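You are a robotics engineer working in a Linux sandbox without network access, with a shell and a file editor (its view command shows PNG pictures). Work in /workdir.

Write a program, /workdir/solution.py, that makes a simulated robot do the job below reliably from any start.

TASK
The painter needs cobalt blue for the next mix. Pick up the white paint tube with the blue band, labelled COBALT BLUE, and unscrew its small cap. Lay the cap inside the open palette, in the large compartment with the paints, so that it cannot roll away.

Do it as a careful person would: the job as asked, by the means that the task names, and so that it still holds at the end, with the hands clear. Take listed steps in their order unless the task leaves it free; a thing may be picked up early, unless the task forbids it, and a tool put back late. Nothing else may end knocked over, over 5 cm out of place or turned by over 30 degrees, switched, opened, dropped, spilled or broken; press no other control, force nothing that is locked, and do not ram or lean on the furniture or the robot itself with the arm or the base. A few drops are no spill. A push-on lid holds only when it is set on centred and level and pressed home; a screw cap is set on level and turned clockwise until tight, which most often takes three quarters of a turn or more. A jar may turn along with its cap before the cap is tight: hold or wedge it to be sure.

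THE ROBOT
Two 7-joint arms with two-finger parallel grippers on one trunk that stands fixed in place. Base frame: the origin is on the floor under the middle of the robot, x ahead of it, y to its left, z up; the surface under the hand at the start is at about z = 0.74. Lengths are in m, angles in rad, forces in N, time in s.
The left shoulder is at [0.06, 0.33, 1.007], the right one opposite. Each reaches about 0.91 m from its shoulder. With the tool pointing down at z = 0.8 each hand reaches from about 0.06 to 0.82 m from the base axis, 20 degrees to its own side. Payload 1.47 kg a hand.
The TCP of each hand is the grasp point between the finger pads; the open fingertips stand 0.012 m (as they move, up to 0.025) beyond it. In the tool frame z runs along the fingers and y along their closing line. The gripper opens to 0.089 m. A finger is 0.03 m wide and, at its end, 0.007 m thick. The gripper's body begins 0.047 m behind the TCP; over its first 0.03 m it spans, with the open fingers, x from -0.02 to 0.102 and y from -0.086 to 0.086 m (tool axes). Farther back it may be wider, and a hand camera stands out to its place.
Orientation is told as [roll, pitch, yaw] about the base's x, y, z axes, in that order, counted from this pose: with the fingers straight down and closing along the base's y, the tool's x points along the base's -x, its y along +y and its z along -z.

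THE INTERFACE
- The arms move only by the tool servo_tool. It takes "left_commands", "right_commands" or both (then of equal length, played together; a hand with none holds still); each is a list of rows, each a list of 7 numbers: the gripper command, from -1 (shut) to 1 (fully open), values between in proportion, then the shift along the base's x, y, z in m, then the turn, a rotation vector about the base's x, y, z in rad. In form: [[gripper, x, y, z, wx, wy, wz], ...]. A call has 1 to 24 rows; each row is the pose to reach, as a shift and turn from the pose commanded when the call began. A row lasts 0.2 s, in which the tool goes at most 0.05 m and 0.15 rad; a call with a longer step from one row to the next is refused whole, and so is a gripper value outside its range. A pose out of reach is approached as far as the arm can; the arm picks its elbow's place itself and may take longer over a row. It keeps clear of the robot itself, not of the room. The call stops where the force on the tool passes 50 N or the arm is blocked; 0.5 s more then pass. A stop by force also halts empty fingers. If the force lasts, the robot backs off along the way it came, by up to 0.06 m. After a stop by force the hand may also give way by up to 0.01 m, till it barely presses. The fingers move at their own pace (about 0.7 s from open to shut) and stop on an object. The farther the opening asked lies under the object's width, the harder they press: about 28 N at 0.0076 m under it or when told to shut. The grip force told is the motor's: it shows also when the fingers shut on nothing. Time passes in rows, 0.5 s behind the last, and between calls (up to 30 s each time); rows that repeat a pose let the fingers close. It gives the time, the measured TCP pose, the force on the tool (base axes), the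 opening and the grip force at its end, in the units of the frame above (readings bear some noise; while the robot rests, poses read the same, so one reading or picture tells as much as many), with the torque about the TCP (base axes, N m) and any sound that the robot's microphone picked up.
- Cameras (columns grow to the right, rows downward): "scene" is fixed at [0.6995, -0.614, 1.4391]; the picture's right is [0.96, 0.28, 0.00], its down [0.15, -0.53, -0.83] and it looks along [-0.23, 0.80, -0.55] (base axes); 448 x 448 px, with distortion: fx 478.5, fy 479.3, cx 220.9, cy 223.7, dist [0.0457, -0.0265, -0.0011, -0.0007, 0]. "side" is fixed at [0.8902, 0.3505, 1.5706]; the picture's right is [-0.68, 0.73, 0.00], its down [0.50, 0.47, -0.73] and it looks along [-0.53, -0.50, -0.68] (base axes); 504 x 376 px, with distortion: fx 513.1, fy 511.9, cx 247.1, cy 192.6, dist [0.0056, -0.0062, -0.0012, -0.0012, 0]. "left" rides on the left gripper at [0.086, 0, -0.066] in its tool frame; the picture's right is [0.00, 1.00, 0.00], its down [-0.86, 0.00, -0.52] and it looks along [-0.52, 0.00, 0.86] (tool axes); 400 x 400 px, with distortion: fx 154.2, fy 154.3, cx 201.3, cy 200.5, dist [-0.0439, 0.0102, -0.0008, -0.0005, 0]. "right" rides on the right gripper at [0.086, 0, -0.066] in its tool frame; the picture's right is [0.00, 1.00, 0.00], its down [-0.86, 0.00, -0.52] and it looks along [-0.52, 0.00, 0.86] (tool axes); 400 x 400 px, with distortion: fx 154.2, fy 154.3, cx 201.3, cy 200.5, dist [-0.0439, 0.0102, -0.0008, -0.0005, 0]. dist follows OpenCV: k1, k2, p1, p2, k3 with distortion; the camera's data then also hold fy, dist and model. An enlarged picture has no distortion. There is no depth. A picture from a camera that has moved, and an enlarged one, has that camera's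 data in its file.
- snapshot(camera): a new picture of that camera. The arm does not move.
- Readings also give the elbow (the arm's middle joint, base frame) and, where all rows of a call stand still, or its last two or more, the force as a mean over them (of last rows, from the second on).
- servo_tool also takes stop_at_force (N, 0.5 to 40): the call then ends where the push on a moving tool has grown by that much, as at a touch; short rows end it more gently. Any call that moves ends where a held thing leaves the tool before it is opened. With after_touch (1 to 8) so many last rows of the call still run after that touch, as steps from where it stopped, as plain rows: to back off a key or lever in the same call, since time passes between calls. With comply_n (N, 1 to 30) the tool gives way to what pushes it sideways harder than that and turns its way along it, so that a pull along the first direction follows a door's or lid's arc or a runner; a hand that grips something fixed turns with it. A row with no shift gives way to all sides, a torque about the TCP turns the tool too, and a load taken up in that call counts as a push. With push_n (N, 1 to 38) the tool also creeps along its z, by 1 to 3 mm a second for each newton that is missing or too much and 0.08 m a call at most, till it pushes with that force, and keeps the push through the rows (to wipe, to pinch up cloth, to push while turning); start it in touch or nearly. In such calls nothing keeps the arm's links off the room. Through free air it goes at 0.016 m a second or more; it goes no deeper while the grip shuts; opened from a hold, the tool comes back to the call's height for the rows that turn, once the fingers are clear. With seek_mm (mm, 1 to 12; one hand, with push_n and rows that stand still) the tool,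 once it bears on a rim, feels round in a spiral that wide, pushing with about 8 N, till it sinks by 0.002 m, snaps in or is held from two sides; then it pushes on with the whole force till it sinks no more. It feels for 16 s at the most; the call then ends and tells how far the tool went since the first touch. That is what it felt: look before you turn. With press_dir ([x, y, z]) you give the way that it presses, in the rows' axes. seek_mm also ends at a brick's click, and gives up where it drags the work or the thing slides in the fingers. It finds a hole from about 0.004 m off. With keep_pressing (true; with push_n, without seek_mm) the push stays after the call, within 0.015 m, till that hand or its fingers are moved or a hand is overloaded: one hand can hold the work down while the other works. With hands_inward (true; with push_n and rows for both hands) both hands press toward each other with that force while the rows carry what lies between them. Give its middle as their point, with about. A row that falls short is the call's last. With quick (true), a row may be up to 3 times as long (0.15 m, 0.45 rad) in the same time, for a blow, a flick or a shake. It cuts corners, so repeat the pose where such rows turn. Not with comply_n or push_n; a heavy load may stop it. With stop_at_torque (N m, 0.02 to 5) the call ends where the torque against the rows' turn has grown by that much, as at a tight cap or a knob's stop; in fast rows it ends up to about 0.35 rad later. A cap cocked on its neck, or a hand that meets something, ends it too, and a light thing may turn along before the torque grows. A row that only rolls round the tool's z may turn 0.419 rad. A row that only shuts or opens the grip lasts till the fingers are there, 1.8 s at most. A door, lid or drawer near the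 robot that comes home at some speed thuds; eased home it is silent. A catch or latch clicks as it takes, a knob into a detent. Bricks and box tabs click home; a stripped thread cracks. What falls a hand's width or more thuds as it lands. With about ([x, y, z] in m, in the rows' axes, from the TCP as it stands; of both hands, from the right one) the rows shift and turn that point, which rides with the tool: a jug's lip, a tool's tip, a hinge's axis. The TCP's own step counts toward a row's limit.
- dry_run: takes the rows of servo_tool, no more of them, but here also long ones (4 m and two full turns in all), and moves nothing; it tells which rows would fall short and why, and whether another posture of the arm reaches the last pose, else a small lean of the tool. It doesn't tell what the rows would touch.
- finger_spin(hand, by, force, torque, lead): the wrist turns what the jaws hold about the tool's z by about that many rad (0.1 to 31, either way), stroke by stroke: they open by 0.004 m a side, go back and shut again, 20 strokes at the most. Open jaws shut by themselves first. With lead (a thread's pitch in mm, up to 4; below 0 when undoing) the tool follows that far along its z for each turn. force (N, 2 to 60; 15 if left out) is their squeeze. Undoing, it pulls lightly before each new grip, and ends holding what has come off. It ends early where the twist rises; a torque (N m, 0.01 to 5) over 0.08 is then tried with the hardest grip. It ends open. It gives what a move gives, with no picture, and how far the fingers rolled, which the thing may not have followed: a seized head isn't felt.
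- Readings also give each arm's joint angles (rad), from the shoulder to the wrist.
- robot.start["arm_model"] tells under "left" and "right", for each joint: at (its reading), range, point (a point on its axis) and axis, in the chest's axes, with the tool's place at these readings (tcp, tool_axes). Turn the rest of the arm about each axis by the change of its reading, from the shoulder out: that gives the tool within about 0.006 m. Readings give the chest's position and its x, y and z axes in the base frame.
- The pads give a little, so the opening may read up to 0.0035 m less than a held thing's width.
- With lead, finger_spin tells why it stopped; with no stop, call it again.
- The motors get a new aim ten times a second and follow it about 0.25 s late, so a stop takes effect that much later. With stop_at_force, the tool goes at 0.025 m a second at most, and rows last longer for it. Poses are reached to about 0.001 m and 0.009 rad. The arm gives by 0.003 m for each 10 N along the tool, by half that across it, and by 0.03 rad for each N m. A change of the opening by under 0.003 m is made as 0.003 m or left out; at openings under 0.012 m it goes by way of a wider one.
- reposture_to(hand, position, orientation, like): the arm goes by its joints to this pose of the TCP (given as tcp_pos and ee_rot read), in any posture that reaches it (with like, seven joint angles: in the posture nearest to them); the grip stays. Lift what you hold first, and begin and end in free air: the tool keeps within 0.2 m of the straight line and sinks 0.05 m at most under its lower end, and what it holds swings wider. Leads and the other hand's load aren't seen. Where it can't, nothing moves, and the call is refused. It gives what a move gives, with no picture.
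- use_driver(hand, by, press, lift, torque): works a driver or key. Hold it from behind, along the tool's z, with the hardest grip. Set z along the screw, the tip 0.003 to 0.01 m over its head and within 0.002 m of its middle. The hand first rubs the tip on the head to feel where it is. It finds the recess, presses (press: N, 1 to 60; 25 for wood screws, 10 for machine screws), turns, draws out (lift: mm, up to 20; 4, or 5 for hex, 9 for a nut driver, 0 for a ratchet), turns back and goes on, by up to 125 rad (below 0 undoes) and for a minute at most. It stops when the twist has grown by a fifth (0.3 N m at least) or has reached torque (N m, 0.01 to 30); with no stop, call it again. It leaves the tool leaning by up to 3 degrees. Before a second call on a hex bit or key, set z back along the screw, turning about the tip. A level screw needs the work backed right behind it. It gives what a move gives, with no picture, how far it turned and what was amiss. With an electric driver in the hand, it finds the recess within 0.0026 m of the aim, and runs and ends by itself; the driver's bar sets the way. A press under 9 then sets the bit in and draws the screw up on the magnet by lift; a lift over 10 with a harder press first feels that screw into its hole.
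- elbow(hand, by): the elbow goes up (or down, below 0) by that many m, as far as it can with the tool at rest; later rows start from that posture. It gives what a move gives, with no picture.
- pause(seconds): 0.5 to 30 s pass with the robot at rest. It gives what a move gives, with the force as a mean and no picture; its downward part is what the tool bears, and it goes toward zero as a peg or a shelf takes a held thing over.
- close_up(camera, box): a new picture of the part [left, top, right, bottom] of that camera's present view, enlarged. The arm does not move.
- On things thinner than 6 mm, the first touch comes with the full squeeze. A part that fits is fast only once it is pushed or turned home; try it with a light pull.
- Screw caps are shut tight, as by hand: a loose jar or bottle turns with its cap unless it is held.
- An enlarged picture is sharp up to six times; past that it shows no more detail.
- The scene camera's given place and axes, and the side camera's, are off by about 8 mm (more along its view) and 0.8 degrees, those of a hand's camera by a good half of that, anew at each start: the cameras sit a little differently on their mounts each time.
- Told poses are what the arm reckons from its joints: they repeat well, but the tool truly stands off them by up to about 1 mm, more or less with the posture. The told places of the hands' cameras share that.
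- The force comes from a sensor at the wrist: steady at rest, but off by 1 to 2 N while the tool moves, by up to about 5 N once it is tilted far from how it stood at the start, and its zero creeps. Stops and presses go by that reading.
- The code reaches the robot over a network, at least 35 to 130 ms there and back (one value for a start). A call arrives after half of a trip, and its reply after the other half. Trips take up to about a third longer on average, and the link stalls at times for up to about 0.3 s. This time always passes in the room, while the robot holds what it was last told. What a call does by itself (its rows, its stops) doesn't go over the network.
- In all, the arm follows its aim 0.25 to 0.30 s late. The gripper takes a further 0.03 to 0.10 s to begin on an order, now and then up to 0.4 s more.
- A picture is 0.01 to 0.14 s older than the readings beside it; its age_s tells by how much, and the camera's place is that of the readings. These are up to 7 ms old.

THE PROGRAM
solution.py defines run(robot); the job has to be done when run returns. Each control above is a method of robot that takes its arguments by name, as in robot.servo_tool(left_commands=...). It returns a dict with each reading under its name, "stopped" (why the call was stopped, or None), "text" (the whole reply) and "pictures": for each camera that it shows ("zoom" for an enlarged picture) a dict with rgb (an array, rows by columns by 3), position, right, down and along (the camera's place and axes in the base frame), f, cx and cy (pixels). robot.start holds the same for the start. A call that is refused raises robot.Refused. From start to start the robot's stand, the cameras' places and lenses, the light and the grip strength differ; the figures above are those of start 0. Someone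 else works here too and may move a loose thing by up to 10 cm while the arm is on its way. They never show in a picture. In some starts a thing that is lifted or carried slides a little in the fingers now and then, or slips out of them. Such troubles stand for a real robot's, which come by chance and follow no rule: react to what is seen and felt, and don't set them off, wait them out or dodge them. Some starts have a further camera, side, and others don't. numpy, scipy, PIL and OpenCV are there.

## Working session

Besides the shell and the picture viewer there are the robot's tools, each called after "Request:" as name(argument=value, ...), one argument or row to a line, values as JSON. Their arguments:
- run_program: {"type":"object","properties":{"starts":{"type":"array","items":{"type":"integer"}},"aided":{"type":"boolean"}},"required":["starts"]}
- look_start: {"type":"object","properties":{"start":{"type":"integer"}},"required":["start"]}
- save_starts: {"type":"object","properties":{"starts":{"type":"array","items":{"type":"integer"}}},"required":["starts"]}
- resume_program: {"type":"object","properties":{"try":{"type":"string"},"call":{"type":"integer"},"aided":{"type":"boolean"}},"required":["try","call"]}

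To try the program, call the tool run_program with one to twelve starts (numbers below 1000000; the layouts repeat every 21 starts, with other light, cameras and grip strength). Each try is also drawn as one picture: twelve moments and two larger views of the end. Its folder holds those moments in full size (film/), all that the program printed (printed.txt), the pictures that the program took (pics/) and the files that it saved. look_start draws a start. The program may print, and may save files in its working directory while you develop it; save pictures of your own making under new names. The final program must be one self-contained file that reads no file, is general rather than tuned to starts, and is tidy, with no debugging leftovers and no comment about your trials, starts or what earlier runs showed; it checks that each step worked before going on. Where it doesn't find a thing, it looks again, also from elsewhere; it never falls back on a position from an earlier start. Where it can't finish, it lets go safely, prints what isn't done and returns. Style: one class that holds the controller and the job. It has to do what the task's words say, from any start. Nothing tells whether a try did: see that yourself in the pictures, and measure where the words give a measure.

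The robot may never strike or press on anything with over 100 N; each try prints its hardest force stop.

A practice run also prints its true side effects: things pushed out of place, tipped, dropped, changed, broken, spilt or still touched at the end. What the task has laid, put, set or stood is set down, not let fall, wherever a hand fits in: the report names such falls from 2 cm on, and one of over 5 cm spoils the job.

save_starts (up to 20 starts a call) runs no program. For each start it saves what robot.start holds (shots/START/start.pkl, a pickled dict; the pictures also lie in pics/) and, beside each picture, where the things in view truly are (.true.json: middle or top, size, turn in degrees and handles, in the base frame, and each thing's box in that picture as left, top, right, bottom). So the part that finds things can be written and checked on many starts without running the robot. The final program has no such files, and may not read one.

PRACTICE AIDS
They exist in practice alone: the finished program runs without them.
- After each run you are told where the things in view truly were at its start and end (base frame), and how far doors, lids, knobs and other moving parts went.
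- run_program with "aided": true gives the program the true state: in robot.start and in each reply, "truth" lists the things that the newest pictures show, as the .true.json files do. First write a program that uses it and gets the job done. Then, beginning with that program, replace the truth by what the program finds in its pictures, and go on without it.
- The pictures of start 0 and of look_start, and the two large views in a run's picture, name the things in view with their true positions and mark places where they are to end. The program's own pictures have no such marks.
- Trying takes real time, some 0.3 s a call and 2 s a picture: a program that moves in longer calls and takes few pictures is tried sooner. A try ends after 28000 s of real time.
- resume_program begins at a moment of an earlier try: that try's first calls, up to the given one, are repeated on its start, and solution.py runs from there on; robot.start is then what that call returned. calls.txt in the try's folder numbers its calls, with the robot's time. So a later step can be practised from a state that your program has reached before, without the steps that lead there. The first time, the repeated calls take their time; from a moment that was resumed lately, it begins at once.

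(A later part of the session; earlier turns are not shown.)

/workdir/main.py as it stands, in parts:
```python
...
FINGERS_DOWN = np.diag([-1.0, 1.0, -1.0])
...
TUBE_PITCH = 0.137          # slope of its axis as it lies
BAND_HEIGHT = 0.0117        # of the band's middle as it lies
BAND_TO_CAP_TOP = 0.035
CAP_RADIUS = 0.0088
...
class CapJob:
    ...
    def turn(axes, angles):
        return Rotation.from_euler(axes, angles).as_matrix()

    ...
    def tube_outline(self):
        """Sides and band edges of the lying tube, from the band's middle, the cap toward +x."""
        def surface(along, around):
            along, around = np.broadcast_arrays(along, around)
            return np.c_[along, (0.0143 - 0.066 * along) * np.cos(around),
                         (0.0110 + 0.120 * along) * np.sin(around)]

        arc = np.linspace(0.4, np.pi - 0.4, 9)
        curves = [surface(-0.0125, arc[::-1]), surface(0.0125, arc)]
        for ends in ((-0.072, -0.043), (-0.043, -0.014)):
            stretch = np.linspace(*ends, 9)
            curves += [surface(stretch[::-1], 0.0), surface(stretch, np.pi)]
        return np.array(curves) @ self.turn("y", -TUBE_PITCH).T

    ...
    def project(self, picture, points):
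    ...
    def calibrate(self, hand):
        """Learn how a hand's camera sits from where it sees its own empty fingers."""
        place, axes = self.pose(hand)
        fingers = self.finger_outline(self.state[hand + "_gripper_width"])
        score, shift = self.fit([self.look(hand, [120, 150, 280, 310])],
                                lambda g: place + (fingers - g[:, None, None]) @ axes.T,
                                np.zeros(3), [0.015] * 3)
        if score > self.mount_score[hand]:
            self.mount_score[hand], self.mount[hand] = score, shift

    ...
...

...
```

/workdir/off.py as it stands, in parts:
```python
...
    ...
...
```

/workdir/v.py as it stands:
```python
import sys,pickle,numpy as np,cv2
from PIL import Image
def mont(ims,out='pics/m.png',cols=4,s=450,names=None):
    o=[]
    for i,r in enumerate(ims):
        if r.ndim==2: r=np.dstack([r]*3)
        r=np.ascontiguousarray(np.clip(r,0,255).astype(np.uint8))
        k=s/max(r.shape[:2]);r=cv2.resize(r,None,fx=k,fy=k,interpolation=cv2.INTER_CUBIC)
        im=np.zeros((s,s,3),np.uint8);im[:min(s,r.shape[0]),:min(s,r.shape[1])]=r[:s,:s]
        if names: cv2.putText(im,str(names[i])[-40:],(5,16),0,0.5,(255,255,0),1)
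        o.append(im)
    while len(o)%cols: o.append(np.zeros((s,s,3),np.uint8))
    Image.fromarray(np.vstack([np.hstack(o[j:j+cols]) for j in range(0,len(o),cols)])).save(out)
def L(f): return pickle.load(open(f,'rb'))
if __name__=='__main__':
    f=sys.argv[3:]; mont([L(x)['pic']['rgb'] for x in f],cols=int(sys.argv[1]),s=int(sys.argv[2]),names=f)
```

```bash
        return places.reshape(-1, 3)[cost.argmin()]

    def behind_palette(self, picture, points):
        """Whether the palette or what it stands on is in the line of sight to the points."""
        eye = self.eye(picture)
        share = (self.palette["middle"][2] - eye[2]) / (points[..., 2:] - eye[2])
        local = (eye + (points - eye) * share - self.palette["middle"]) @ self.palette["axes"]
        return (abs(local[..., :2]) < self.palette["half"] + [0.025, 0.08]).all(-1)

    # ---------------------------------------------------------------- seeing tube and cap

    def tube_in(self, picture, around, half):
        """The band's middle and the heading (x, y, z, yaw) of the lying tube, or None."""
        cell = 0.001
        plan, places = self.plan_view(picture, [*around[:2], TABLE_Z + 0.02], half, cell)
        seen = plan.any(2)
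        if not seen.any():
            return None
        plan /= np.median(plan[seen], 0) + 1
        blue = (plan[..., 2] > 1.45 * plan[..., :2].max(2)) & (plan[..., 2] > 0.7)
        labels, _ = ndimage.label(ndimage.binary_closing(blue, iterations=3))
        areas = np.bincount(labels.ravel())
        tube, best_score, best = self.tube_outline(), 0.33, None
        for label in np.flatnonzero((areas > 200) & (areas < 1600)):
            hull = cv2.moments(cv2.convexHull(np.argwhere(labels == label).astype(np.int32)))
            band = (round(hull["m10"] / hull["m00"]), round(hull["m01"] / hull["m00"]))
            if self.behind_palette(picture, places[band]):
                continue
            heading = self.heading_from(plan.min(2), band)
            score, pose = self.fit([picture], lambda g: self.placed(tube, g, "z"),
                                   [*places[band][:2], TABLE_Z + BAND_HEIGHT, heading],
                                   [0.01, 0.01, 0, 0.36])
            if score > best_score:
                best_score, best = score, pose
        return best

    @staticmethod
    def heading_from(whiteness, band):
        """The heading that has the tube's white body behind the band, in a plan of 1 mm cells."""
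        headings = np.radians(np.arange(360.0))[:, None, None]
        cos, sin = np.cos(headings), np.sin(headings)
        behind = np.arange(18.0, 64.0, 2)[:, None]
        half_width = 13.6 + 0.08 * behind

        def mean(aside):
            cells = [band[0] - behind * cos - aside * sin, band[1] - behind * sin + aside * cos]
            return ndimage.map_coordinates(whiteness, cells, order=1).mean((1, 2))

        body = mean(half_width * np.linspace(-1, 1, 15))
        beside = np.maximum(*(mean(side * (half_width + np.arange(1, 10))) for side in (1, -1)))
        return headings.ravel()[((body - beside) / (body + beside + 0.1)).argmax()]

    def wears_cap(self, picture, tube):
        """Whether the lying tube shows both sides of its cap."""
        along = BAND_TO_CAP_TOP - np.linspace(0.001, 0.009, 7)[:, None] * [1, 0, 0]
        side = along * [1, 0, 0] + [0, CAP_RADIUS, 0]
        sides = np.array([side, side[::-1] * [1, -1, 1]]) @ self.turn("y", -TUBE_PITCH).T
        score, _ = self.fit([picture], lambda g: self.placed(sides, g, "z"),
                            tube, [0, 0, 0, 0.06], steps=[0.0005])
        return score > 0.4

    def held_tube(self):
        """Top of the cap and the direction it points in, as the right camera shows them."""
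        place, axes = self.pose("right")
        level, tube = axes @ FINGERS_DOWN, self.tube_outline()
        score, pose = self.fit([self.look("right", NEAR_BOX)],
                               lambda g: place + self.placed(tube, g, "y") @ level.T,
                               [0, 0, BAND_HEIGHT - PINCH_HEIGHT, 0], [0.015, 0, 0.009, 0.3])
        if score < 0.2 or pose[0] < -0.008 or abs(pose[3]) > 0.2:
            return None
        direction = level @ self.turn("y", pose[3] - TUBE_PITCH)[:, 0]
        return place + level @ pose[:3] + BAND_TO_CAP_TOP * direction, direction

    def cap_top_in(self, pictures, guess, axes, span):
        """Middle of the cap's top, searched along these axes round the guess, or None."""
        ring = self.cap_outline(axes)
        score, shift = self.fit(pictures, lambda g: (guess + g @ axes.T)[:, None, None] + ring,
                                np.zeros(3), span)
        return guess + axes @ shift if score > 0.5 else None

    def white_dots(self, picture, centre, half):
        """For each place on a surface, how much a cap-sized patch outshines all around it."""
        cell = 0.0015
        plan, places = self.plan_view(picture, centre + 0.009 * UP, half, cell)
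        whiteness = ndimage.gaussian_filter(np.log(plan.min(2) + 25), 0.002 / cell)
        radius = np.hypot(*np.mgrid[-14:15, -14:15]) * cell
        inside = cv2.erode(whiteness, (radius < 0.005).astype(np.uint8))
        around = cv2.dilate(whiteness, (abs(radius - 0.018) < 0.002).astype(np.uint8))
        whole = ndimage.minimum_filter(plan.any(2), len(radius), mode="constant")
        return (inside - around) * whole, places

    def loose_cap_in(self, picture, around, half):
        """Where the cap lies by itself on the table, or None."""
        dots, places = self.white_dots(picture, np.array([*around[:2], TABLE_Z]), half)
        dots[self.behind_palette(picture, places)] = 0
        return places.reshape(-1, 3)[dots.argmax()] if dots.max() > 0.25 else None

    # ---------------------------------------------------------------- moving

    def pose(self, hand):
        return (np.array(self.state[hand + "_tcp_pos"]),
                self.turn("xyz", self.state[hand + "_ee_rot"]) @ FINGERS_DOWN)

    def move(self, hand, place=None, axes=None, stride=0.04, swing=0.13, touch=None):
        """Go straight to a pose, stopping at a push of touch N; tell whether it was reached."""
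        start, start_axes = self.pose(hand)
        place = start if place is None else np.array(place, float)
        axes = start_axes if axes is None else axes
        tilt = Rotation.align_vectors([axes[:, 2]], [start_axes[:, 2]])[0]
        roll = Rotation.from_matrix((tilt.as_matrix() @ start_axes).T @ axes).as_rotvec()[2]
        if abs(roll) > 0.3:     # roll the way that keeps the wrist within its range
            wrist = self.state[hand + "_joint angles"][6] * (1 if hand == "right" else -1)
            roll = (wrist + roll + np.pi) % (2 * np.pi) - np.pi - wrist
        count = 1 + int(max(np.linalg.norm(place - start) / stride,
                            np.hypot(tilt.magnitude(), roll) / swing))
        guard = {} if touch is None else {"stop_at_force": touch}
        for shares in np.array_split(np.arange(1, count + 1) / count, count // 24 + 1):
            here, here_axes = self.pose(hand)
            rows = []
            for share in shares:
                aim = (Rotation.from_rotvec(tilt.as_rotvec() * share).as_matrix()
                       @ start_axes @ self.turn("z", roll * share))
                rows.append([*(start + (place - start) * share - here),
                             *Rotation.from_matrix(aim @ here_axes.T).as_rotvec()])
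            if not self.servo(hand, rows, **guard):
                return False
        here, here_axes = self.pose(hand)
        return (np.linalg.norm(here - place) < 0.006
                and Rotation.from_matrix(axes @ here_axes.T).magnitude() < 0.1)

    def shift(self, hand, by, **options):
        return self.move(hand, self.pose(hand)[0] + by, **options)

    def rise(self, hand, height):
        """Go straight up to at least this height."""
        missing = height - self.pose(hand)[0][2]
        return missing < 0.003 or self.shift(hand, missing * UP, stride=0.02)

    def servo(self, hand, rows, **options):
        grip = 2 * self.opening[hand] / FULL_OPENING - 1
        commands = [[float(value) for value in (grip, *row)] for row in rows]
        self.state = self.robot.servo_tool(**{hand + "_commands": commands}, **options)
        return not self.state["stopped"]

    def grip(self, hand, *openings):
        for opening in openings:
            self.opening[hand] = opening
            self.servo(hand, [np.zeros(6)])

    def holds(self, hand, widths):
        return (widths[0] < self.state[hand + "_gripper_width"] < widths[1]
                and self.state[hand + "_finger_force"] > 3)

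    def holds_tube(self):
        return self.holds("right", TUBE_WIDTHS)

    def holds_cap(self):
        return self.holds(self.cap_hand, CAP_WIDTHS)

    def park(self, hand):
        self.rise(hand, TABLE_Z + 0.13)
        self.move(hand, PARK[hand])

    def set_down(self, hand, place, axes, opening):
        """Lower what the hand holds until it touches the table, let go and rise."""
        self.move(hand, place + 0.03 * UP, axes, stride=0.02, swing=0.1)
        if self.holds(hand, (CAP_WIDTHS[0], TUBE_WIDTHS[1])):
            self.move(hand, place - 0.003 * UP, axes, stride=0.003, touch=3)
        self.grip(hand, opening)
        self.rise(hand, TABLE_Z + 0.13)

    # ---------------------------------------------------------------- the steps of the job

    def find_palette(self, hand):
        """Survey the table from above until two views agree on the palette."""
        pictures = []
        for place in ((0.62, 0.12, 1.15), (0.63, -0.08, 1.13), (0.55, -0.18, 1.15),
                      (0.52, 0.0, 1.2), (0.58, 0.26, 1.2), (0.58, 0.4, 1.2)):
            self.move(hand, place, self.reaching_out(hand, place, 0.7))
            if not self.holds_cap():
                self.calibrate(hand)
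            picture = self.look(hand)
            if self.paints_in(picture, TABLE_Z + 0.1) is None:
                continue
            pictures.append(picture)
            self.palette = self.palette_in(pictures[-2:]) if len(pictures) > 1 else None
            if self.palette is not None:
                return
        raise RuntimeError("the palette was not found")

    def search_table(self, finder):
        """Look over the table from one place after another until the finder has its thing."""
        for x, y, yaw in ((0.42, 0.02, np.pi / 2), (0.42, -0.2, np.pi / 2), (0.4, 0.1, np.pi),
                          (0.45, -0.1, 0.0), (0.45, 0.1, 0.0)):
            self.move("right", (x, y, TABLE_Z + 0.24), self.pointing_down(yaw, 0.25))
            found = finder(self.look("right"), (0.5, 0.0), 0.4)
            if found is None:
                found = finder(self.look("scene"), (0.45, 0.0), 0.3)
            if found is not None:
                return found
        return None

    def straddle_tube(self, tube):
        """Bring the open right fingers down round the band, looking again at every stage."""
        stages = ((0.13, 0.015), (0.07, 0.004), (PINCH_HEIGHT, 0.004))
        stage = 0
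        for _ in range(10):
            height, tolerance = stages[stage]
            axes = self.pointing_down(tube[3])
            place = np.array([*tube[:2], TABLE_Z + height]) - 0.001 * axes[:, 0]
            arrived = self.move("right", place, axes, touch=5 if stage else None)
            if stage == 0:
                self.calibrate("right")
            picture = self.look("right", NEAR_BOX)
            before, tube = tube, self.tube_in(picture, tube, 0.15)
            if tube is None:
                return False
            if stage == 1 and self.cap_turned and not self.wears_cap(picture, tube):
                self.cap_off = True
                return False
            still = (np.linalg.norm(tube[:2] - before[:2]) < tolerance
                     and np.cos(tube[3] - before[3]) > np.cos(20 * tolerance))
            stage = stage + 1 if arrived and still else 0
            if stage == len(stages):
                return True
            if stage == 0:
                self.rise("right", TABLE_Z + stages[0][0])
        return False

    def pick_tube(self):
        """Lift the tube by its band and raise its cap toward the left hand."""
        self.grip("right", 0.058)
        self.rise("right", TABLE_Z + 0.13)
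        tube = self.search_table(self.tube_in)
        if tube is None:
            raise RuntimeError("the cobalt blue tube was not found")
        if not self.straddle_tube(tube):
            return False
        self.tube_rest = self.pose("right")
        self.grip("right", 0.034, FIRM_OPENING)
        if not (self.holds_tube() and self.rise("right", TABLE_Z + 0.07) and self.holds_tube()):
            return False
        work = (min(0.44, self.palette["middle"][0] - 0.32), 0.0, TABLE_Z + 0.105)
        raised = self.pointing_down(np.pi / 2, -0.73)
        return self.move("right", work, raised, stride=0.02, swing=0.1) and self.holds_tube()

    def straddle_cap(self):
        """Bring the open left fingers round the cap, their roll axis on the tube's axis."""
        held = self.held_tube()
        if held is None:
            return False
        top, direction = held
        across = self.pose("right")[1][:, 1] * -1
        axes = np.c_[across, np.cross(across, direction), -direction]
        if not self.move("left", top + 0.06 * direction, axes):
            return False
        top = self.cap_top_in([self.look("left", NEAR_BOX)], top, axes, [0, 0.012, 0.012])
        if top is None:
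            return False
        pictures = []
        for roll in (0, np.pi):     # the camera's errors cancel between opposite views
            if not self.move("left", top + 0.034 * direction, axes @ self.turn("z", roll)):
                return False
            pictures.append(self.look("left", NEAR_BOX))
        top = self.cap_top_in(pictures, top, axes, [0.004, 0.004, 0.005])
        if top is None:
            return False
        tops = [self.cap_top_in([picture], top, axes, [0.002, 0.002, 0]) for picture in pictures]
        if any(top is None for top in tops) or not self.holds_tube():
            return False
        top = np.mean(tops, 0)
        if not self.move("left", top + 0.013 * direction, touch=4):
            return False
        now = self.cap_top_in([self.look("left", NEAR_BOX)], top, axes, [0, 0.006, 0.006])
        return now is not None and np.linalg.norm(now - top) < 0.0025 and self.holds_tube()

    def ease_tube_grip(self):
        """Find a grip that keeps the tube from turning but presses no paint out."""
        opening = self.state["right_gripper_width"] - 0.0028
        for tolerance in (1.3, 1.5, 2.0, 2.5, 3.0):
            self.grip("right", opening)
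            excess = self.state["right_finger_force"] - GENTLE_FORCE
            if abs(excess) < tolerance:
                return self.holds_tube()
            opening += excess / 2800
            self.grip("right", FIRM_OPENING)    # the jaws make no small changes directly
        return False

    def twist_cap_off(self):
        self.grip("left", 0.022, 0.0)
        if not (self.holds_cap() and self.holds_tube()):
            return False
        self.cap_turned = True
        self.move("left", axes=self.pose("left")[1] @ self.turn("z", -1.0), swing=0.08)
        if not self.ease_tube_grip():
            return False
        for _ in range(3):
            self.state = self.robot.finger_spin(hand="left", by=-18.0, force=15,
                                                torque=0.6, lead=-2.0)
            if self.state["stopped"] or not self.holds_tube():
                break
        if not (self.holds_cap() and self.holds_tube()):
            return False
        away = -0.03 * self.pose("left")[1][:, 2]
        return self.shift("left", away, stride=0.005, touch=4) and self.holds_tube()

    def open_tube(self):
        """One attempt at taking the cap off; it ends with the tube on the table."""
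        if self.pick_tube():
            self.cap_off = self.straddle_cap() and self.twist_cap_off()
            if not self.cap_off:
                self.grip("left", 0.04)
            place, axes = self.pose("left")
            if place[1] < 0.15:
                self.shift("left", -0.03 * axes[:, 2], stride=0.01)
                self.shift("left", [0, 0.15, 0])
            if not self.holds_cap() or self.tube_rest[0][1] > 0.1:
                self.park("left")
        if self.holds_tube():
            self.set_down("right", *self.tube_rest, 0.058)

    def pick_cap(self, cap):
        """One attempt at taking the loose cap up from the table."""
        hand = self.cap_hand = "left" if cap[1] > -0.05 else "right"
        self.park("right" if hand == "left" else "left")
        self.grip(hand, 0.04)
        lean = 0.35 if self.outside_compartment(cap) < 0.12 else 0.0
        ahead = self.palette["axes"][:, 0]
        axes = self.pointing_down(np.arctan2(ahead[1], ahead[0]), -lean)
        self.move(hand, cap - 0.16 * axes[:, 2], axes)
        for _ in range(4):
            self.move(hand, cap - 0.06 * axes[:, 2], axes, touch=5)
            before, cap = cap, self.loose_cap_in(self.look(hand, NEAR_BOX), cap, 0.09)
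            if cap is None:
                break
            if np.linalg.norm(cap - before) < 0.004:
                if not self.move(hand, cap - 0.012 * axes[:, 2], axes, stride=0.003, touch=3):
                    self.shift(hand, 0.002 * UP)
                self.grip(hand, 0.024, 0.0)
                break
        self.shift(hand, -0.12 * axes[:, 2], stride=0.02)

    def lay_cap(self):
        """Carry the cap low over the rim, lower it until it touches, and let go."""
        hand = self.cap_hand
        self.park("right" if hand == "left" else "left")
        spot = self.free_spot()
        axes = self.reaching_out(hand, spot, 0.61)
        over = spot - 0.025 * axes[:, 2] * [1, 1, 0] + (PALETTE_DEPTH + 0.04) * UP
        ahead = self.palette["axes"][:, 0]
        for back, stride in ((0.3, 0.03), (0.1, 0.02)):
            if not (self.move(hand, over - back * ahead, axes, stride) and self.holds_cap()):
                return
        views = [self.palette["pictures"][-1], self.look(hand)]
        if self.agreement(views, self.palette["middle"]) < 0.45:
            self.rise(hand, over[2] + 0.1)
            self.find_palette(hand)
            return
        if not (self.move(hand, over, axes, 0.02) and self.holds_cap()):
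            return
        self.shift(hand, -0.055 * UP, stride=0.004, touch=3)
        if self.pose(hand)[0][2] < spot[2] + 0.04 or not self.holds_cap():
            self.grip(hand, 0.032)
        self.rise(hand, over[2])

    def cap_in_palette(self):
        """Whether a white cap, that was not there before, lies in the large compartment."""
        hand, middle = self.cap_hand, self.palette["middle"]
        self.grip(hand, 0.04)
        self.rise(hand, middle[2] + 0.08)
        before = np.maximum(*(self.white_dots(picture, middle, 0.17)[0]
                              for picture in self.palette["pictures"]))
        before = np.maximum(ndimage.maximum_filter(before, 9), 0)
        for offset in ((-0.09, 0.03, 0.15), (-0.13, -0.04, 0.18)):
            self.move(hand, middle + offset, self.reaching_out(hand, middle, 0.7))
            dots, places = self.white_dots(self.look(hand, WIDE_BOX), middle, 0.17)
            if (dots - before)[self.outside_compartment(places) < -0.01].max() > 0.1:
                return True
        return False

    def work(self):
        self.grip("left", 0.04)
        self.park("right")
        self.find_palette("left")
        self.park("left")
        for _ in range(7):
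            if not self.cap_off:
                self.open_tube()
        if not self.cap_off:
            raise RuntimeError("the cap did not come off")
        for _ in range(7):
            if self.holds_cap():
                self.lay_cap()
            if self.holds_cap():
                continue
            self.park("right" if self.cap_hand == "left" else "left")
            if self.cap_in_palette():
                return
            self.park("left")
            cap = self.search_table(self.loose_cap_in)
            if cap is None:
                raise RuntimeError("the cap is seen neither in the palette nor on the table")
            self.pick_cap(cap)
        raise RuntimeError("the cap could not be brought to the palette")

    def clear_hands(self):
        """Put down whatever is still held and withdraw."""
        if self.holds_tube():
            self.set_down("right", *self.tube_rest, 0.058)
            self.park("right")
        if self.holds_cap():
            place, axes = self.tube_rest
            beside = place - 0.07 * axes[:, 1] * np.copysign(1, axes[0, 1])
            self.move(self.cap_hand, beside + 0.2 * UP, axes)
            self.set_down(self.cap_hand, beside, axes, 0.04)
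        for hand in PARK:
            self.park(hand)

    def run(self):
        try:
            self.work()
            print("Done: the cap is unscrewed and lies in the palette's large compartment.")
        except (RuntimeError, self.robot.Refused) as trouble:
            left = "laying the cap in the palette"
            print(f"Not done: {left if self.cap_off else 'unscrewing and ' + left} ({trouble}).")
        self.clear_hands()


def run(robot):
    CapJob(robot).run()
E
cat > off.py <<'E'
import main, time, types, numpy as np
from v import *
np.set_printoptions(suppress=True,linewidth=220,precision=4)
class J(main.CapJob):
    def __init__(s): super().__init__(types.SimpleNamespace(start={})); s.sc=[]
    def load(s,f,h):
        d=L(f); s.state=d['st']; s.pic=dict(d['pic'],hand=h,tool_axes=s.pose(h)[1])
        s.T={t['name']:t for t in (d['truth'] or []) if not (t['name'] in ('paint tube','tube cap') and t['centre'][1]>0.3 and t['centre'][0]>0.58)}
        return s.pic
    def look(s,c,box=None): return s.pic
    def fit(s,*a,**k):
        r=super().fit(*a,**k); s.sc.append(r); return r
E
cat > t4.py <<'E'
from off import *
ims=[]
for run in ['009_start0']+['011_start%d'%i for i in range(1,8)]:
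    j=J(); P=[]; F=lambda n,h:j.load(f'runs/{run}/{n}.pkl',h)
    for n in('pal1','pal2'): P.append(F(n,'left')); j.calibrate('left')
    t=time.time(); j.palette=p=j.palette_in(P); c=np.array(j.T['palette']['centre']); c[2]=0.925
    print(run,'t %.1f'%(time.time()-t),'rough',j.sc[-2][0].round(2),j.sc[-2][1]-[*c,0.087],'fine',j.sc[-1][0].round(2),j.sc[-1][1]-[*c,0.087],'agree %.2f'%j.agreement(P,p['middle']),'mid',p['middle']-c,'spot',j.free_spot()-c)
    print('   carry agree',[round(float(j.agreement([P[1],F(n,'left')],p['middle'])),2) for n in('carry','over','end')])
    before=np.maximum(*(j.white_dots(q,p['middle'],0.17)[0] for q in P))
    dots,pl=j.white_dots(F('endz','left'),p['middle'],0.17); m=j.outside_compartment(pl)<-0.01
    print('   before',before[m].max(),'after',dots[m].max(),pl[m][dots[m].argmax()]-j.T['tube cap']['centre'])
    F('tube1','right'); j.calibrate('right'); s='   '
    for n in('tube1','tube2','tube3','laid'):
        pic=F(n,'right'); t=j.tube_in(pic,j.pose('right')[0],0.15)
        if t is None: s+=' none'; continue
        s+=f' | {n} {j.sc[-1][0]:.2f}'; j.wears_cap(pic,t); s+=f' cap {j.sc[-1][0]:.2f}'
    print(s)
    for n in('tube4','held','offr'):
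        F(n,'right'); h=j.held_tube(); 
        print('   ',n,j.sc[-1][0].round(2),j.sc[-1][1], None if h is None else (h[0]-0.006*h[1]-j.T['tube cap']['centre'],np.degrees(np.arccos(h[1][2])).round(1),j.T['paint tube']['tilt']))
E
python3 t4.py; python3 -c "import scipy; print(scipy.__version__)"
```

```text
009_start0 t 2.1 rough 0.37 [-0.0002  0.0032 -0.001  -0.0203] fine 0.41 [-0.0002  0.0039  0.001  -0.007 ] agree 0.97 mid [-0.002   0.0258 -0.027 ] spot [ 0.02    0.0138 -0.027 ]
   carry agree [0.79, 0.89, 0.94]
   before 0.041042805 after 0.15788984 [ 0.0005 -0.0007  0.004 ]
    | tube1 0.62 cap 0.57 | tube2 0.63 cap 0.52 | tube3 0.56 cap 0.40 | laid 0.61 cap -0.01
    tube4 0.83 [ 0.0115  0.     -0.025  -0.09  ] (array([-0.0009,  0.0122, -0.0079]), np.float64(77.3), 82)
    held 0.53 [ 0.0102  0.     -0.0246 -0.064 ] (array([0.0002, 0.013 , 0.0018]), np.float64(36.3), 40)
    offr 0.22 [ 0.0116  0.     -0.0271 -0.051 ] (array([-0.    , -0.0164, -0.0357]), np.float64(37.1), 39)
011_start1 t 2.1 rough 0.35 [-0.0035  0.005  -0.001   0.013 ] fine 0.43 [-0.0015  0.0043  0.0016  0.0043] agree 0.96 mid [-0.0035  0.0262 -0.0264] spot [ 0.0185  0.0082 -0.0264]
   carry agree [0.81, 0.91, 0.93]
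   before 0.09316254 after 0.20633268 [-0.001   0.0002  0.0046]
    | tube1 0.63 cap 0.59 | tube2 0.63 cap 0.55 | tube3 0.58 cap 0.36 | laid 0.62 cap 0.00
    tube4 0.71 [ 0.0133  0.     -0.0271 -0.155 ] (array([ 0.0002,  0.0149, -0.0081]), np.float64(73.1), 82)
    held 0.42 [ 0.0133  0.     -0.0266 -0.184 ] (array([-0.0002,  0.0157,  0.0054]), np.float64(29.5), 40)
    offr 0.53 [ 0.0118  0.     -0.0261 -0.125 ] (array([-0.0009, -0.0164, -0.0337]), np.float64(33.1), 39)
011_start2 t 2.0 rough 0.37 [-0.0075  0.0085 -0.013  -0.0203] fine 0.43 [-0.0048  0.0078 -0.0131 -0.0023] agree 0.97 mid [-0.0066  0.0297 -0.0411] spot [ 0.0154  0.0177 -0.0411]
   carry agree [0.94, 0.9, 0.94]
   before 0.060535908 after 0.20631027 [-0.0026  0.0042 -0.0101]
    | tube1 0.66 cap 0.67 | tube2 0.63 cap 0.60 | tube3 0.54 cap 0.49 | laid 0.67 cap 0.00
    tube4 0.75 [ 0.0148  0.     -0.0271 -0.231 ] None
    held 0.33 [ 0.0148  0.     -0.0261 -0.287 ] None
    offr 0.55 [ 0.0115  0.     -0.0251 -0.16  ] (array([ 0.0023, -0.0176, -0.0337]), np.float64(31.1), 38)
011_start3 t 2.3 rough 0.39 [-0.0034  0.0056  0.002  -0.0203] fine 0.47 [-0.0041  0.0029  0.0013 -0.007 ] agree 0.99 mid [-0.0058  0.0248 -0.0267] spot [ 0.0162  0.0108 -0.0267]
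   carry agree [0.85, 0.89, 0.95]
   before 0.07972479 after 0.080598354 [-0.0018 -0.0007  0.0043]
    | tube1 0.65 cap 0.69 | tube2 0.57 cap 0.58 | tube3 0.56 cap 0.52 | laid 0.61 cap 0.03
    tube4 0.75 [ 0.0148  0.     -0.0271 -0.175 ] (array([ 0.0004,  0.015 , -0.0074]), np.float64(72.2), 82)
    held 0.47 [ 0.0148  0.     -0.0266 -0.197 ] (array([0.0006, 0.0154, 0.0055]), np.float64(29.0), 40)
    offr 0.46 [ 0.0102  0.     -0.0235 -0.142 ] (array([ 0.0001, -0.0203, -0.0351]), np.float64(31.9), 39)
011_start4 t 2.0 rough 0.37 [-0.0023 -0.0002 -0.004  -0.0203] fine 0.48 [-0.0036  0.0005  0.     -0.007 ] agree 0.95 mid [-0.0053  0.0224 -0.028 ] spot [-0.0233  0.0004 -0.028 ]
   carry agree [0.79, 0.89, 0.89]
   before 0.043405533 after 0.16147327 [-0.0023 -0.0016  0.003 ]
    | tube1 0.59 cap 0.56 | tube2 0.57 cap 0.54 | tube3 0.53 cap 0.37 | laid 0.63 cap 0.01
    tube4 0.75 [ 0.0146  0.     -0.0271 -0.148 ] (array([ 0.0007,  0.0152, -0.0085]), np.float64(73.7), 82)
    held 0.47 [ 0.0148  0.     -0.0271 -0.161 ] (array([0.0006, 0.0162, 0.0037]), np.float64(30.9), 40)
    offr 0.5 [ 0.0137  0.     -0.0261 -0.118 ] (array([ 0.0021, -0.0157, -0.0346]), np.float64(33.4), 40)
011_start5 t 1.9 rough 0.4 [-0.0013  0.0053 -0.01    0.013 ] fine 0.47 [-0.0013  0.0046 -0.0067  0.0083] agree 0.97 mid [-0.0034  0.0265 -0.0347] spot [ 0.0186  0.0125 -0.0347]
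   carry agree [0.88, 0.9, 0.96]
   before 0.041455746 after 0.15870619 [-0.0024 -0.     -0.0037]
    | tube1 0.60 cap 0.54 | tube2 0.64 cap 0.56 | tube3 0.62 cap 0.40 | laid 0.63 cap 0.00
    tube4 0.82 [ 0.0118  0.     -0.0266 -0.101 ] (array([ 0.0009,  0.0126, -0.0091]), np.float64(76.6), 82)
    held 0.48 [ 0.0118  0.     -0.0264 -0.111 ] (array([-0.0001,  0.0154,  0.0025]), np.float64(34.0), 40)
    offr 0.52 [ 0.0078  0.     -0.023  -0.056 ] (array([ 0.0008, -0.0189, -0.0366]), np.float64(37.2), 38)
011_start6 t 2.0 rough 0.37 [-0.002   0.0017  0.002   0.013 ] fine 0.48 [-0.0033  0.0024  0.002  -0.0003] agree 0.99 mid [-0.0052  0.0243 -0.026 ] spot [ 0.0168  0.0103 -0.026 ]
   carry agree [0.84, 0.89, 0.94]
   before 0.07376051 after 0.10236263 [-0.0002 -0.0002  0.005 ]
    | tube1 0.61 cap 0.64 | tube2 0.54 cap 0.65 | tube3 0.48 cap 0.55 | laid 0.64 cap 0.00
    tube4 0.46 [ 0.013   0.     -0.0268 -0.265 ] None
    held 0.42 [ 0.0138  0.     -0.0269 -0.045 ] (array([-0.0006,  0.0167,  0.0014]), np.float64(38.1), 41)
    offr 0.5 [ 0.0115  0.     -0.0258  0.007 ] (array([-0.0016, -0.0152, -0.0364]), np.float64(41.1), 40)
011_start7 t 2.1 rough 0.35 [-0.0041  0.0008  0.002   0.013 ] fine 0.46 [-0.0014  0.0021  0.0026 -0.0003] agree 0.97 mid [-0.0033  0.024  -0.0254] spot [ 0.0187  0.01   -0.0254]
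   carry agree [0.77, 0.91, 0.94]
   before 0.10324383 after 0.18030024 [-0.0018 -0.0005  0.0056]
    | tube1 0.61 cap 0.60 | tube2 0.58 cap 0.61 | tube3 0.50 cap 0.51 | laid 0.61 cap 0.01
    tube4 0.84 [ 0.0127  0.     -0.0257 -0.134 ] (array([-0.0001,  0.0132, -0.008 ]), np.float64(74.8), 82)
    held 0.54 [ 0.0133  0.     -0.0263 -0.163 ] (array([0.0001, 0.0155, 0.0036]), np.float64(30.9), 40)
    offr 0.52 [ 0.0092  0.     -0.0232 -0.074 ] (array([-0.0009, -0.0194, -0.0363]), np.float64(35.9), 40)
1.16.1
```

```bash
cd /workdir; cat >> off.py <<'E'
    def draw(s,pic,curves,col=(255,0,0),im=None,k=2):
        if im is None: im=cv2.resize(pic['rgb'],None,fx=k,fy=k,interpolation=cv2.INTER_CUBIC)
        for c in curves: cv2.polylines(im,[np.round(((s.project(pic,c)+0.5)*k-0.5)*8).astype(np.int32)],False,col,1,cv2.LINE_AA,3)
        return im
E
cat > t5.py <<'E'
from off import *
ims=[];nm=[]
for run in ['009_start0']+['011_start%d'%i for i in range(1,8)]:
    j=J(); F=lambda n,h:j.load(f'runs/{run}/{n}.pkl',h)
    s=run
    for n in('pal1','pal2','pal2z'): F(n,'left'); j.mount['left']=np.zeros(3); j.calibrate('left'); s+=f' | {j.sc[-1][0]:.2f} {np.round(j.sc[-1][1]*1000,1)}'
    print(s)
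    F('tube1','right'); j.calibrate('right')
    if run[-1] in '02':
      for n in('tube2','tube3','held'):
        pic=F(n,'right'); t=j.T['paint tube']; y=np.radians(t['yaw']-90); pi=np.radians(90-t['tilt'])
        R=j.turn('yz',[-pi,y]); C=j.tube_outline()@j.turn('y',0.137).T
        ims.append(j.draw(pic,(C+[0.026,0,0])@R.T+t['centre'])); nm.append(run+n)
mont(ims,cols=3,s=650,names=nm)
E
python3 t5.py
```

```text
009_start0 | 0.86 [-2.2 -2.   5.6] | 0.81 [-1.8 -1.7  5.9] | 0.76 [-2.  -1.8  6.2]
011_start1 | 0.73 [ 1.6  0.2 -4.9] | 0.71 [ 2.2 -0.2 -5.6] | 0.67 [ 2.  -0.4 -5.5]
011_start2 | 0.86 [ 8.8  2.5 -7.4] | 0.87 [ 9.8  3.  -7.4] | 0.82 [10.   2.8 -7.8]
011_start3 | 0.84 [-3.  -1.5  0.4] | 0.77 [-3.  -1.2  0.6] | 0.79 [-2.9 -1.4  0.6]
011_start4 | 0.80 [-2.  -5.2  1.6] | 0.77 [-1.8 -6.2  1. ] | 0.72 [-1.6 -6.8  0.4]
011_start5 | 0.85 [ 4.9 -0.6 -4.7] | 0.85 [ 5.  -0.8 -4.4] | 0.85 [ 5.2 -1.2 -5. ]
011_start6 | 0.87 [-4.8  0.8  4. ] | 0.81 [-5.2  0.5  4.3] | 0.76 [-5.   0.4  4. ]
011_start7 | 0.77 [-0.8 -1.7  1.5] | 0.72 [-1.8 -1.8  2.9] | 0.65 [-1.5 -1.8  1.6]
```

View /workdir/pics/m.png

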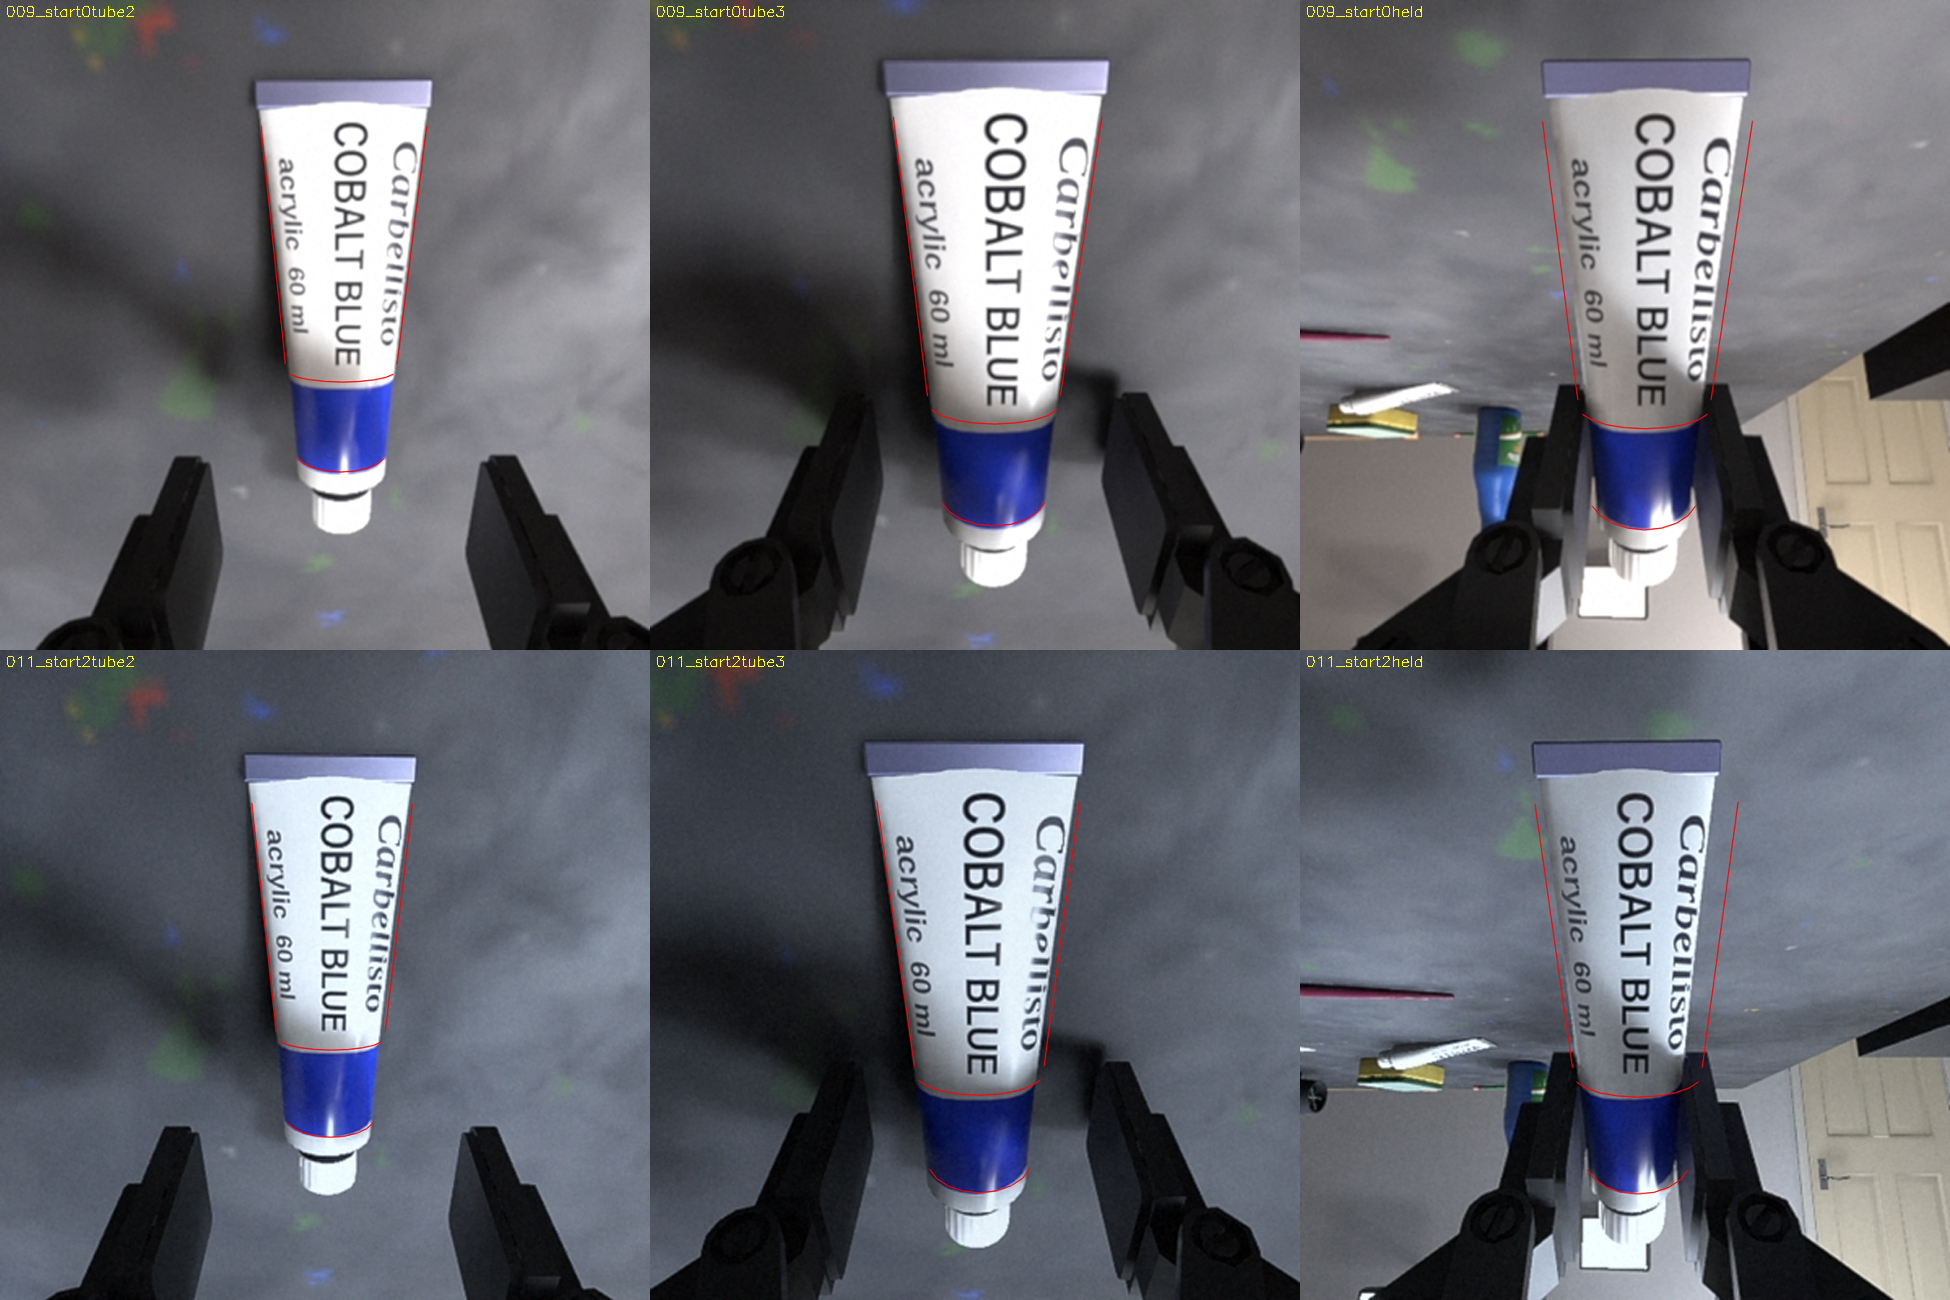

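```bash
cd /workdir; python3 - <<'E'
s=open('main.py').read()
s=s.replace('''                                np.zeros(3), [0.015] * 3)
        if score > self.mount_score[hand]:
            self.mount_score[hand], self.mount[hand] = score, shift''','''                                -self.mount[hand], [0.015] * 3)
        if score > self.mount_score[hand]:
            self.mount_score[hand], self.mount[hand] = score, self.mount[hand] + shift''')
s=s.replace('''curves = [surface(-0.0125, arc[::-1]), surface(0.0125, arc)]''','''curves = [surface(-0.0762, arc), surface(-0.012, arc[::-1]), surface(0.012, arc)]''')
s=s.replace('"""Sides and band edges of the lying tube, from the band\'s middle, the cap toward +x."""','"""Edges of the lying tube\'s white parts, from the band\'s middle, the cap toward +x."""')
s=s.replace('''        level, tube = axes @ FINGERS_DOWN, self.tube_outline()
''','''        level = axes @ FINGERS_DOWN
        tube = self.tube_outline() * [1, self.state["right_gripper_width"] / BAND_WIDTH, 1]
''')
s=s.replace("[0.015, 0, 0.009, 0.3])","[0.012, 0.001, 0.009, 0.3])")
s=s.replace("BAND_TO_CAP_TOP = 0.035","BAND_WIDTH = 0.0295\nBAND_TO_CAP_TOP = 0.035")
open('main.py','w').write(s)
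E
sed -i "s/('tube4','held','offr')/('tube4','held')/" t4.py; python3 t4.py
```

```text
009_start0 t 2.0 rough 0.37 [-0.0002  0.0032 -0.001  -0.0203] fine 0.41 [-0.0002  0.0039  0.001  -0.007 ] agree 0.97 mid [-0.002   0.0258 -0.027 ] spot [ 0.02    0.0138 -0.027 ]
   carry agree [0.79, 0.89, 0.94]
   before 0.041042805 after 0.15788984 [ 0.0005 -0.0007  0.004 ]
    | tube1 0.59 cap 0.57 | tube2 0.62 cap 0.51 | tube3 0.55 cap 0.46 | laid 0.57 cap -0.01
    tube4 0.64 [-0.0024 -0.0006 -0.014  -0.108 ] (array([-0.0001, -0.0017,  0.0038]), np.float64(76.2), 82)
    held 0.41 [-0.002  -0.0013 -0.0135 -0.004 ] (array([ 0.0014, -0.0021,  0.0008]), np.float64(39.7), 40)
011_start1 t 2.0 rough 0.35 [-0.0035  0.005  -0.001   0.013 ] fine 0.43 [-0.0015  0.0043  0.0016  0.0043] agree 0.96 mid [-0.0035  0.0262 -0.0264] spot [ 0.0185  0.0082 -0.0264]
   carry agree [0.81, 0.91, 0.93]
   before 0.09316254 after 0.20633268 [-0.001   0.0002  0.0046]
    | tube1 0.61 cap 0.58 | tube2 0.63 cap 0.57 | tube3 0.55 cap 0.43 | laid 0.59 cap 0.00
    tube4 0.68 [-0.0032 -0.0004 -0.0149 -0.047 ] (array([ 0.0005, -0.0008,  0.0009]), np.float64(79.3), 82)
    held 0.46 [-0.0038 -0.0011 -0.014   0.039 ] (array([ 0.0009, -0.0001, -0.0005]), np.float64(42.3), 40)
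011_start2 t 2.0 rough 0.42 [-0.0047  0.0057 -0.001  -0.0203] fine 0.44 [-0.004  0.005 -0.001 -0.007] agree 0.97 mid [-0.0057  0.0269 -0.029 ] spot [ 0.0163  0.0149 -0.029 ]
   carry agree [0.94, 0.9, 0.94]
   before 0.063290596 after 0.19455433 [-0.0017 -0.0001  0.002 ]
    | tube1 0.63 cap 0.64 | tube2 0.61 cap 0.57 | tube3 0.52 cap 0.46 | laid 0.63 cap 0.01
    tube4 0.67 [-0.0025 -0.0004 -0.0141 -0.105 ] (array([ 0.0021, -0.0017,  0.0035]), np.float64(76.1), 82)
    held 0.43 [-0.0032 -0.0017 -0.0131 -0.015 ] (array([ 0.0022, -0.0026,  0.0007]), np.float64(39.0), 40)
011_start3 t 2.0 rough 0.39 [-0.0034  0.0056  0.002  -0.0203] fine 0.47 [-0.0041  0.0029  0.0013 -0.007 ] agree 0.99 mid [-0.0058  0.0248 -0.0267] spot [ 0.0162  0.0108 -0.0267]
   carry agree [0.85, 0.89, 0.95]
   before 0.07972479 after 0.080598354 [-0.0018 -0.0007  0.0043]
    | tube1 0.60 cap 0.68 | tube2 0.57 cap 0.56 | tube3 0.54 cap 0.50 | laid 0.56 cap 0.03
    tube4 0.66 [-0.003   0.     -0.0135 -0.093 ] (array([ 0.0005, -0.0021,  0.0039]), np.float64(76.9), 82)
    held 0.45 [-0.0024 -0.0009 -0.0127 -0.005 ] (array([ 0.0014, -0.002 ,  0.0013]), np.float64(40.0), 40)
011_start4 t 2.0 rough 0.37 [-0.0023 -0.0002 -0.004  -0.0203] fine 0.48 [-0.0036  0.0005  0.     -0.007 ] agree 0.95 mid [-0.0053  0.0224 -0.028 ] spot [-0.0233  0.0004 -0.028 ]
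   carry agree [0.79, 0.89, 0.89]
   before 0.043405533 after 0.16147327 [-0.0023 -0.0016  0.003 ]
    | tube1 0.58 cap 0.56 | tube2 0.57 cap 0.57 | tube3 0.50 cap 0.46 | laid 0.58 cap 0.01
    tube4 0.65 [-0.002  -0.0001 -0.0145 -0.071 ] (array([ 0.0008, -0.0008,  0.0019]), np.float64(78.1), 82)
    held 0.38 [-0.0027 -0.0001 -0.014  -0.109 ] (array([ 0.0006, -0.0042,  0.001 ]), np.float64(33.9), 40)
011_start5 t 2.0 rough 0.32 [-0.0024  0.0059 -0.004   0.013 ] fine 0.46 [-0.0004  0.0046  0.      0.0083] agree 0.97 mid [-0.0025  0.0265 -0.028 ] spot [ 0.0195  0.0125 -0.028 ]
   carry agree [0.87, 0.9, 0.96]
   before 0.050971508 after 0.15467453 [-0.    -0.     0.003]
    | tube1 0.57 cap 0.53 | tube2 0.63 cap 0.55 | tube3 0.59 cap 0.46 | laid 0.60 cap 0.00
    tube4 0.66 [-0.0029  0.0003 -0.0146 -0.085 ] (array([ 0.0005, -0.0019,  0.0025]), np.float64(77.5), 82)
    held 0.44 [-0.0032 -0.001  -0.0136  0.025 ] (array([ 0.001 , -0.0011, -0.0003]), np.float64(41.8), 40)
011_start6 t 1.9 rough 0.37 [-0.002   0.0017  0.002   0.013 ] fine 0.48 [-0.0033  0.0024  0.002  -0.0003] agree 0.99 mid [-0.0052  0.0243 -0.026 ] spot [ 0.0168  0.0103 -0.026 ]
   carry agree [0.84, 0.89, 0.94]
   before 0.07376051 after 0.10236263 [-0.0002 -0.0002  0.005 ]
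    | tube1 0.58 cap 0.62 | tube2 0.55 cap 0.63 | tube3 0.48 cap 0.50 | laid 0.60 cap 0.00
    tube4 0.57 [ 0.0003  0.0005 -0.0156 -0.09  ] (array([-0.0016,  0.0005,  0.0021]), np.float64(76.9), 82)
    held 0.47 [-0.0015 -0.0005 -0.014   0.05  ] (array([-0.0001, -0.0012, -0.0008]), np.float64(43.5), 41)
011_start7 t 2.1 rough 0.35 [-0.0041  0.0008  0.002   0.013 ] fine 0.46 [-0.0014  0.0021  0.0026 -0.0003] agree 0.97 mid [-0.0033  0.024  -0.0254] spot [ 0.0187  0.01   -0.0254]
   carry agree [0.77, 0.91, 0.94]
   before 0.10324383 after 0.18030024 [-0.0018 -0.0005  0.0056]
    | tube1 0.58 cap 0.58 | tube2 0.58 cap 0.57 | tube3 0.51 cap 0.49 | laid 0.58 cap 0.01
    tube4 0.67 [-0.003   0.0001 -0.0131 -0.103 ] (array([-0.0002, -0.0023,  0.0037]), np.float64(76.5), 82)
    held 0.43 [-0.0025 -0.0006 -0.0131 -0.005 ] (array([ 0.0007, -0.0012,  0.0002]), np.float64(40.0), 40)
```

```bash
cd /workdir; python3 - <<'E'
s=open('main.py').read()
s=s.replace('''        if score < 0.2 or pose[0] < -0.008 or abs(pose[3]) > 0.2:
            return None
        direction = level @ self.turn("y", pose[3] - TUBE_PITCH)[:, 0]''','''        if score < 0.2 or pose[0] < -0.008 or abs(pose[3]) > 0.2:
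            return None
        direction = level @ self.turn("y", -TUBE_PITCH)[:, 0]''')
s=s.replace("return score > 0.4","return score > 0.25")
open('main.py','w').write(s)
E
cat > dev_tail.py <<'E'


import pickle, sys
np.set_printoptions(suppress=True, linewidth=220, precision=4)
class Dev(CapJob):
    n = 0
    def truth(s, rep):
        return {t['name']: t for t in (rep.get('truth') or []) if not (t['name'] in ('paint tube', 'tube cap') and t['centre'][1] > 0.3 and t['centre'][0] > 0.58)}
    def log(s, *a): print('%.1f' % s.state['t'], *a)
    def rel(s, h):
        q, Q = s.pose(h); o = ''
        for n, t in s.truth(s.state).items():
            if n in ('paint tube', 'tube cap') and np.linalg.norm(t['centre'] - q) < 0.1:
                o += f" {n[-4:]} {np.round(1000 * Q.T @ (t['centre'] - q), 1)} {t['yaw']} {t['tilt']}"
        return o
    def look(s, camera, box=None):
        r = s.robot.snapshot(camera=camera) if box is None else s.robot.close_up(camera=camera, box=box)
        pic = dict(list(r['pictures'].values())[0]); s.n += 1
        name = '%02d_%s_%s' % (s.n, sys._getframe(1).f_code.co_name, camera)
        pickle.dump(dict(pic=pic, truth=r.get('truth'), mount=s.mount, st={k: v for k, v in s.state.items() if k not in ('pictures', 'truth')}), open(name + '.pkl', 'wb'))
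        s.log('LOOK', name, {k: t['centre'] for k, t in s.truth(r).items() if k in ('paint tube', 'tube cap')})
        if camera in s.mount: pic.update(hand=camera, tool_axes=s.pose(camera)[1])
        return pic
    def fit(s, *a, **k):
        r = super().fit(*a, **k); s.log('  fit', sys._getframe(1).f_code.co_name, round(float(r[0]), 2), r[1]); return r
    def show(s, what, h, r=''):
        st = s.state
        s.log(what, h, r, st[h + '_tcp_pos'], 'j7', st[h + '_joint angles'][6], 'F', st[h + '_contact_force'], 'Tz %.2f' % (s.pose(h)[1][:, 2] @ st[h + '_ft_torque']), 'w', st[h + '_gripper_width'], st[h + '_finger_force'], s.rel(h), st['stopped'] or '', st.get('heard') or '')
    def move(s, h, *a, **k):
        if 'fingers rolled' in s.state: s.show('SPIN %s' % s.state['fingers rolled'], 'left'); s.show('SPIN', 'right')
        r = super().move(h, *a, **k); s.show('move', h, r); return r
    def grip(s, h, *a):
        if 'fingers rolled' in s.state: s.show('SPIN %s' % s.state['fingers rolled'], 'left'); s.show('SPIN', 'right')
        super().grip(h, *a); s.show('grip', h, np.round(a, 4))
def traced(name):
    f = getattr(CapJob, name)
    def g(s, *a, **k):
        r = f(s, *a, **k); s.log('==', name, r); return r
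    setattr(Dev, name, g)
for name in 'straddle_tube pick_tube straddle_cap ease_tube_grip twist_cap_off open_tube pick_cap lay_cap cap_in_palette free_spot loose_cap_in'.split(): traced(name)
def run(robot):
    Dev(robot).run(); print(' ' * 3000)
E
cat main.py dev_tail.py > solution.py
```

```text
(no output)
```

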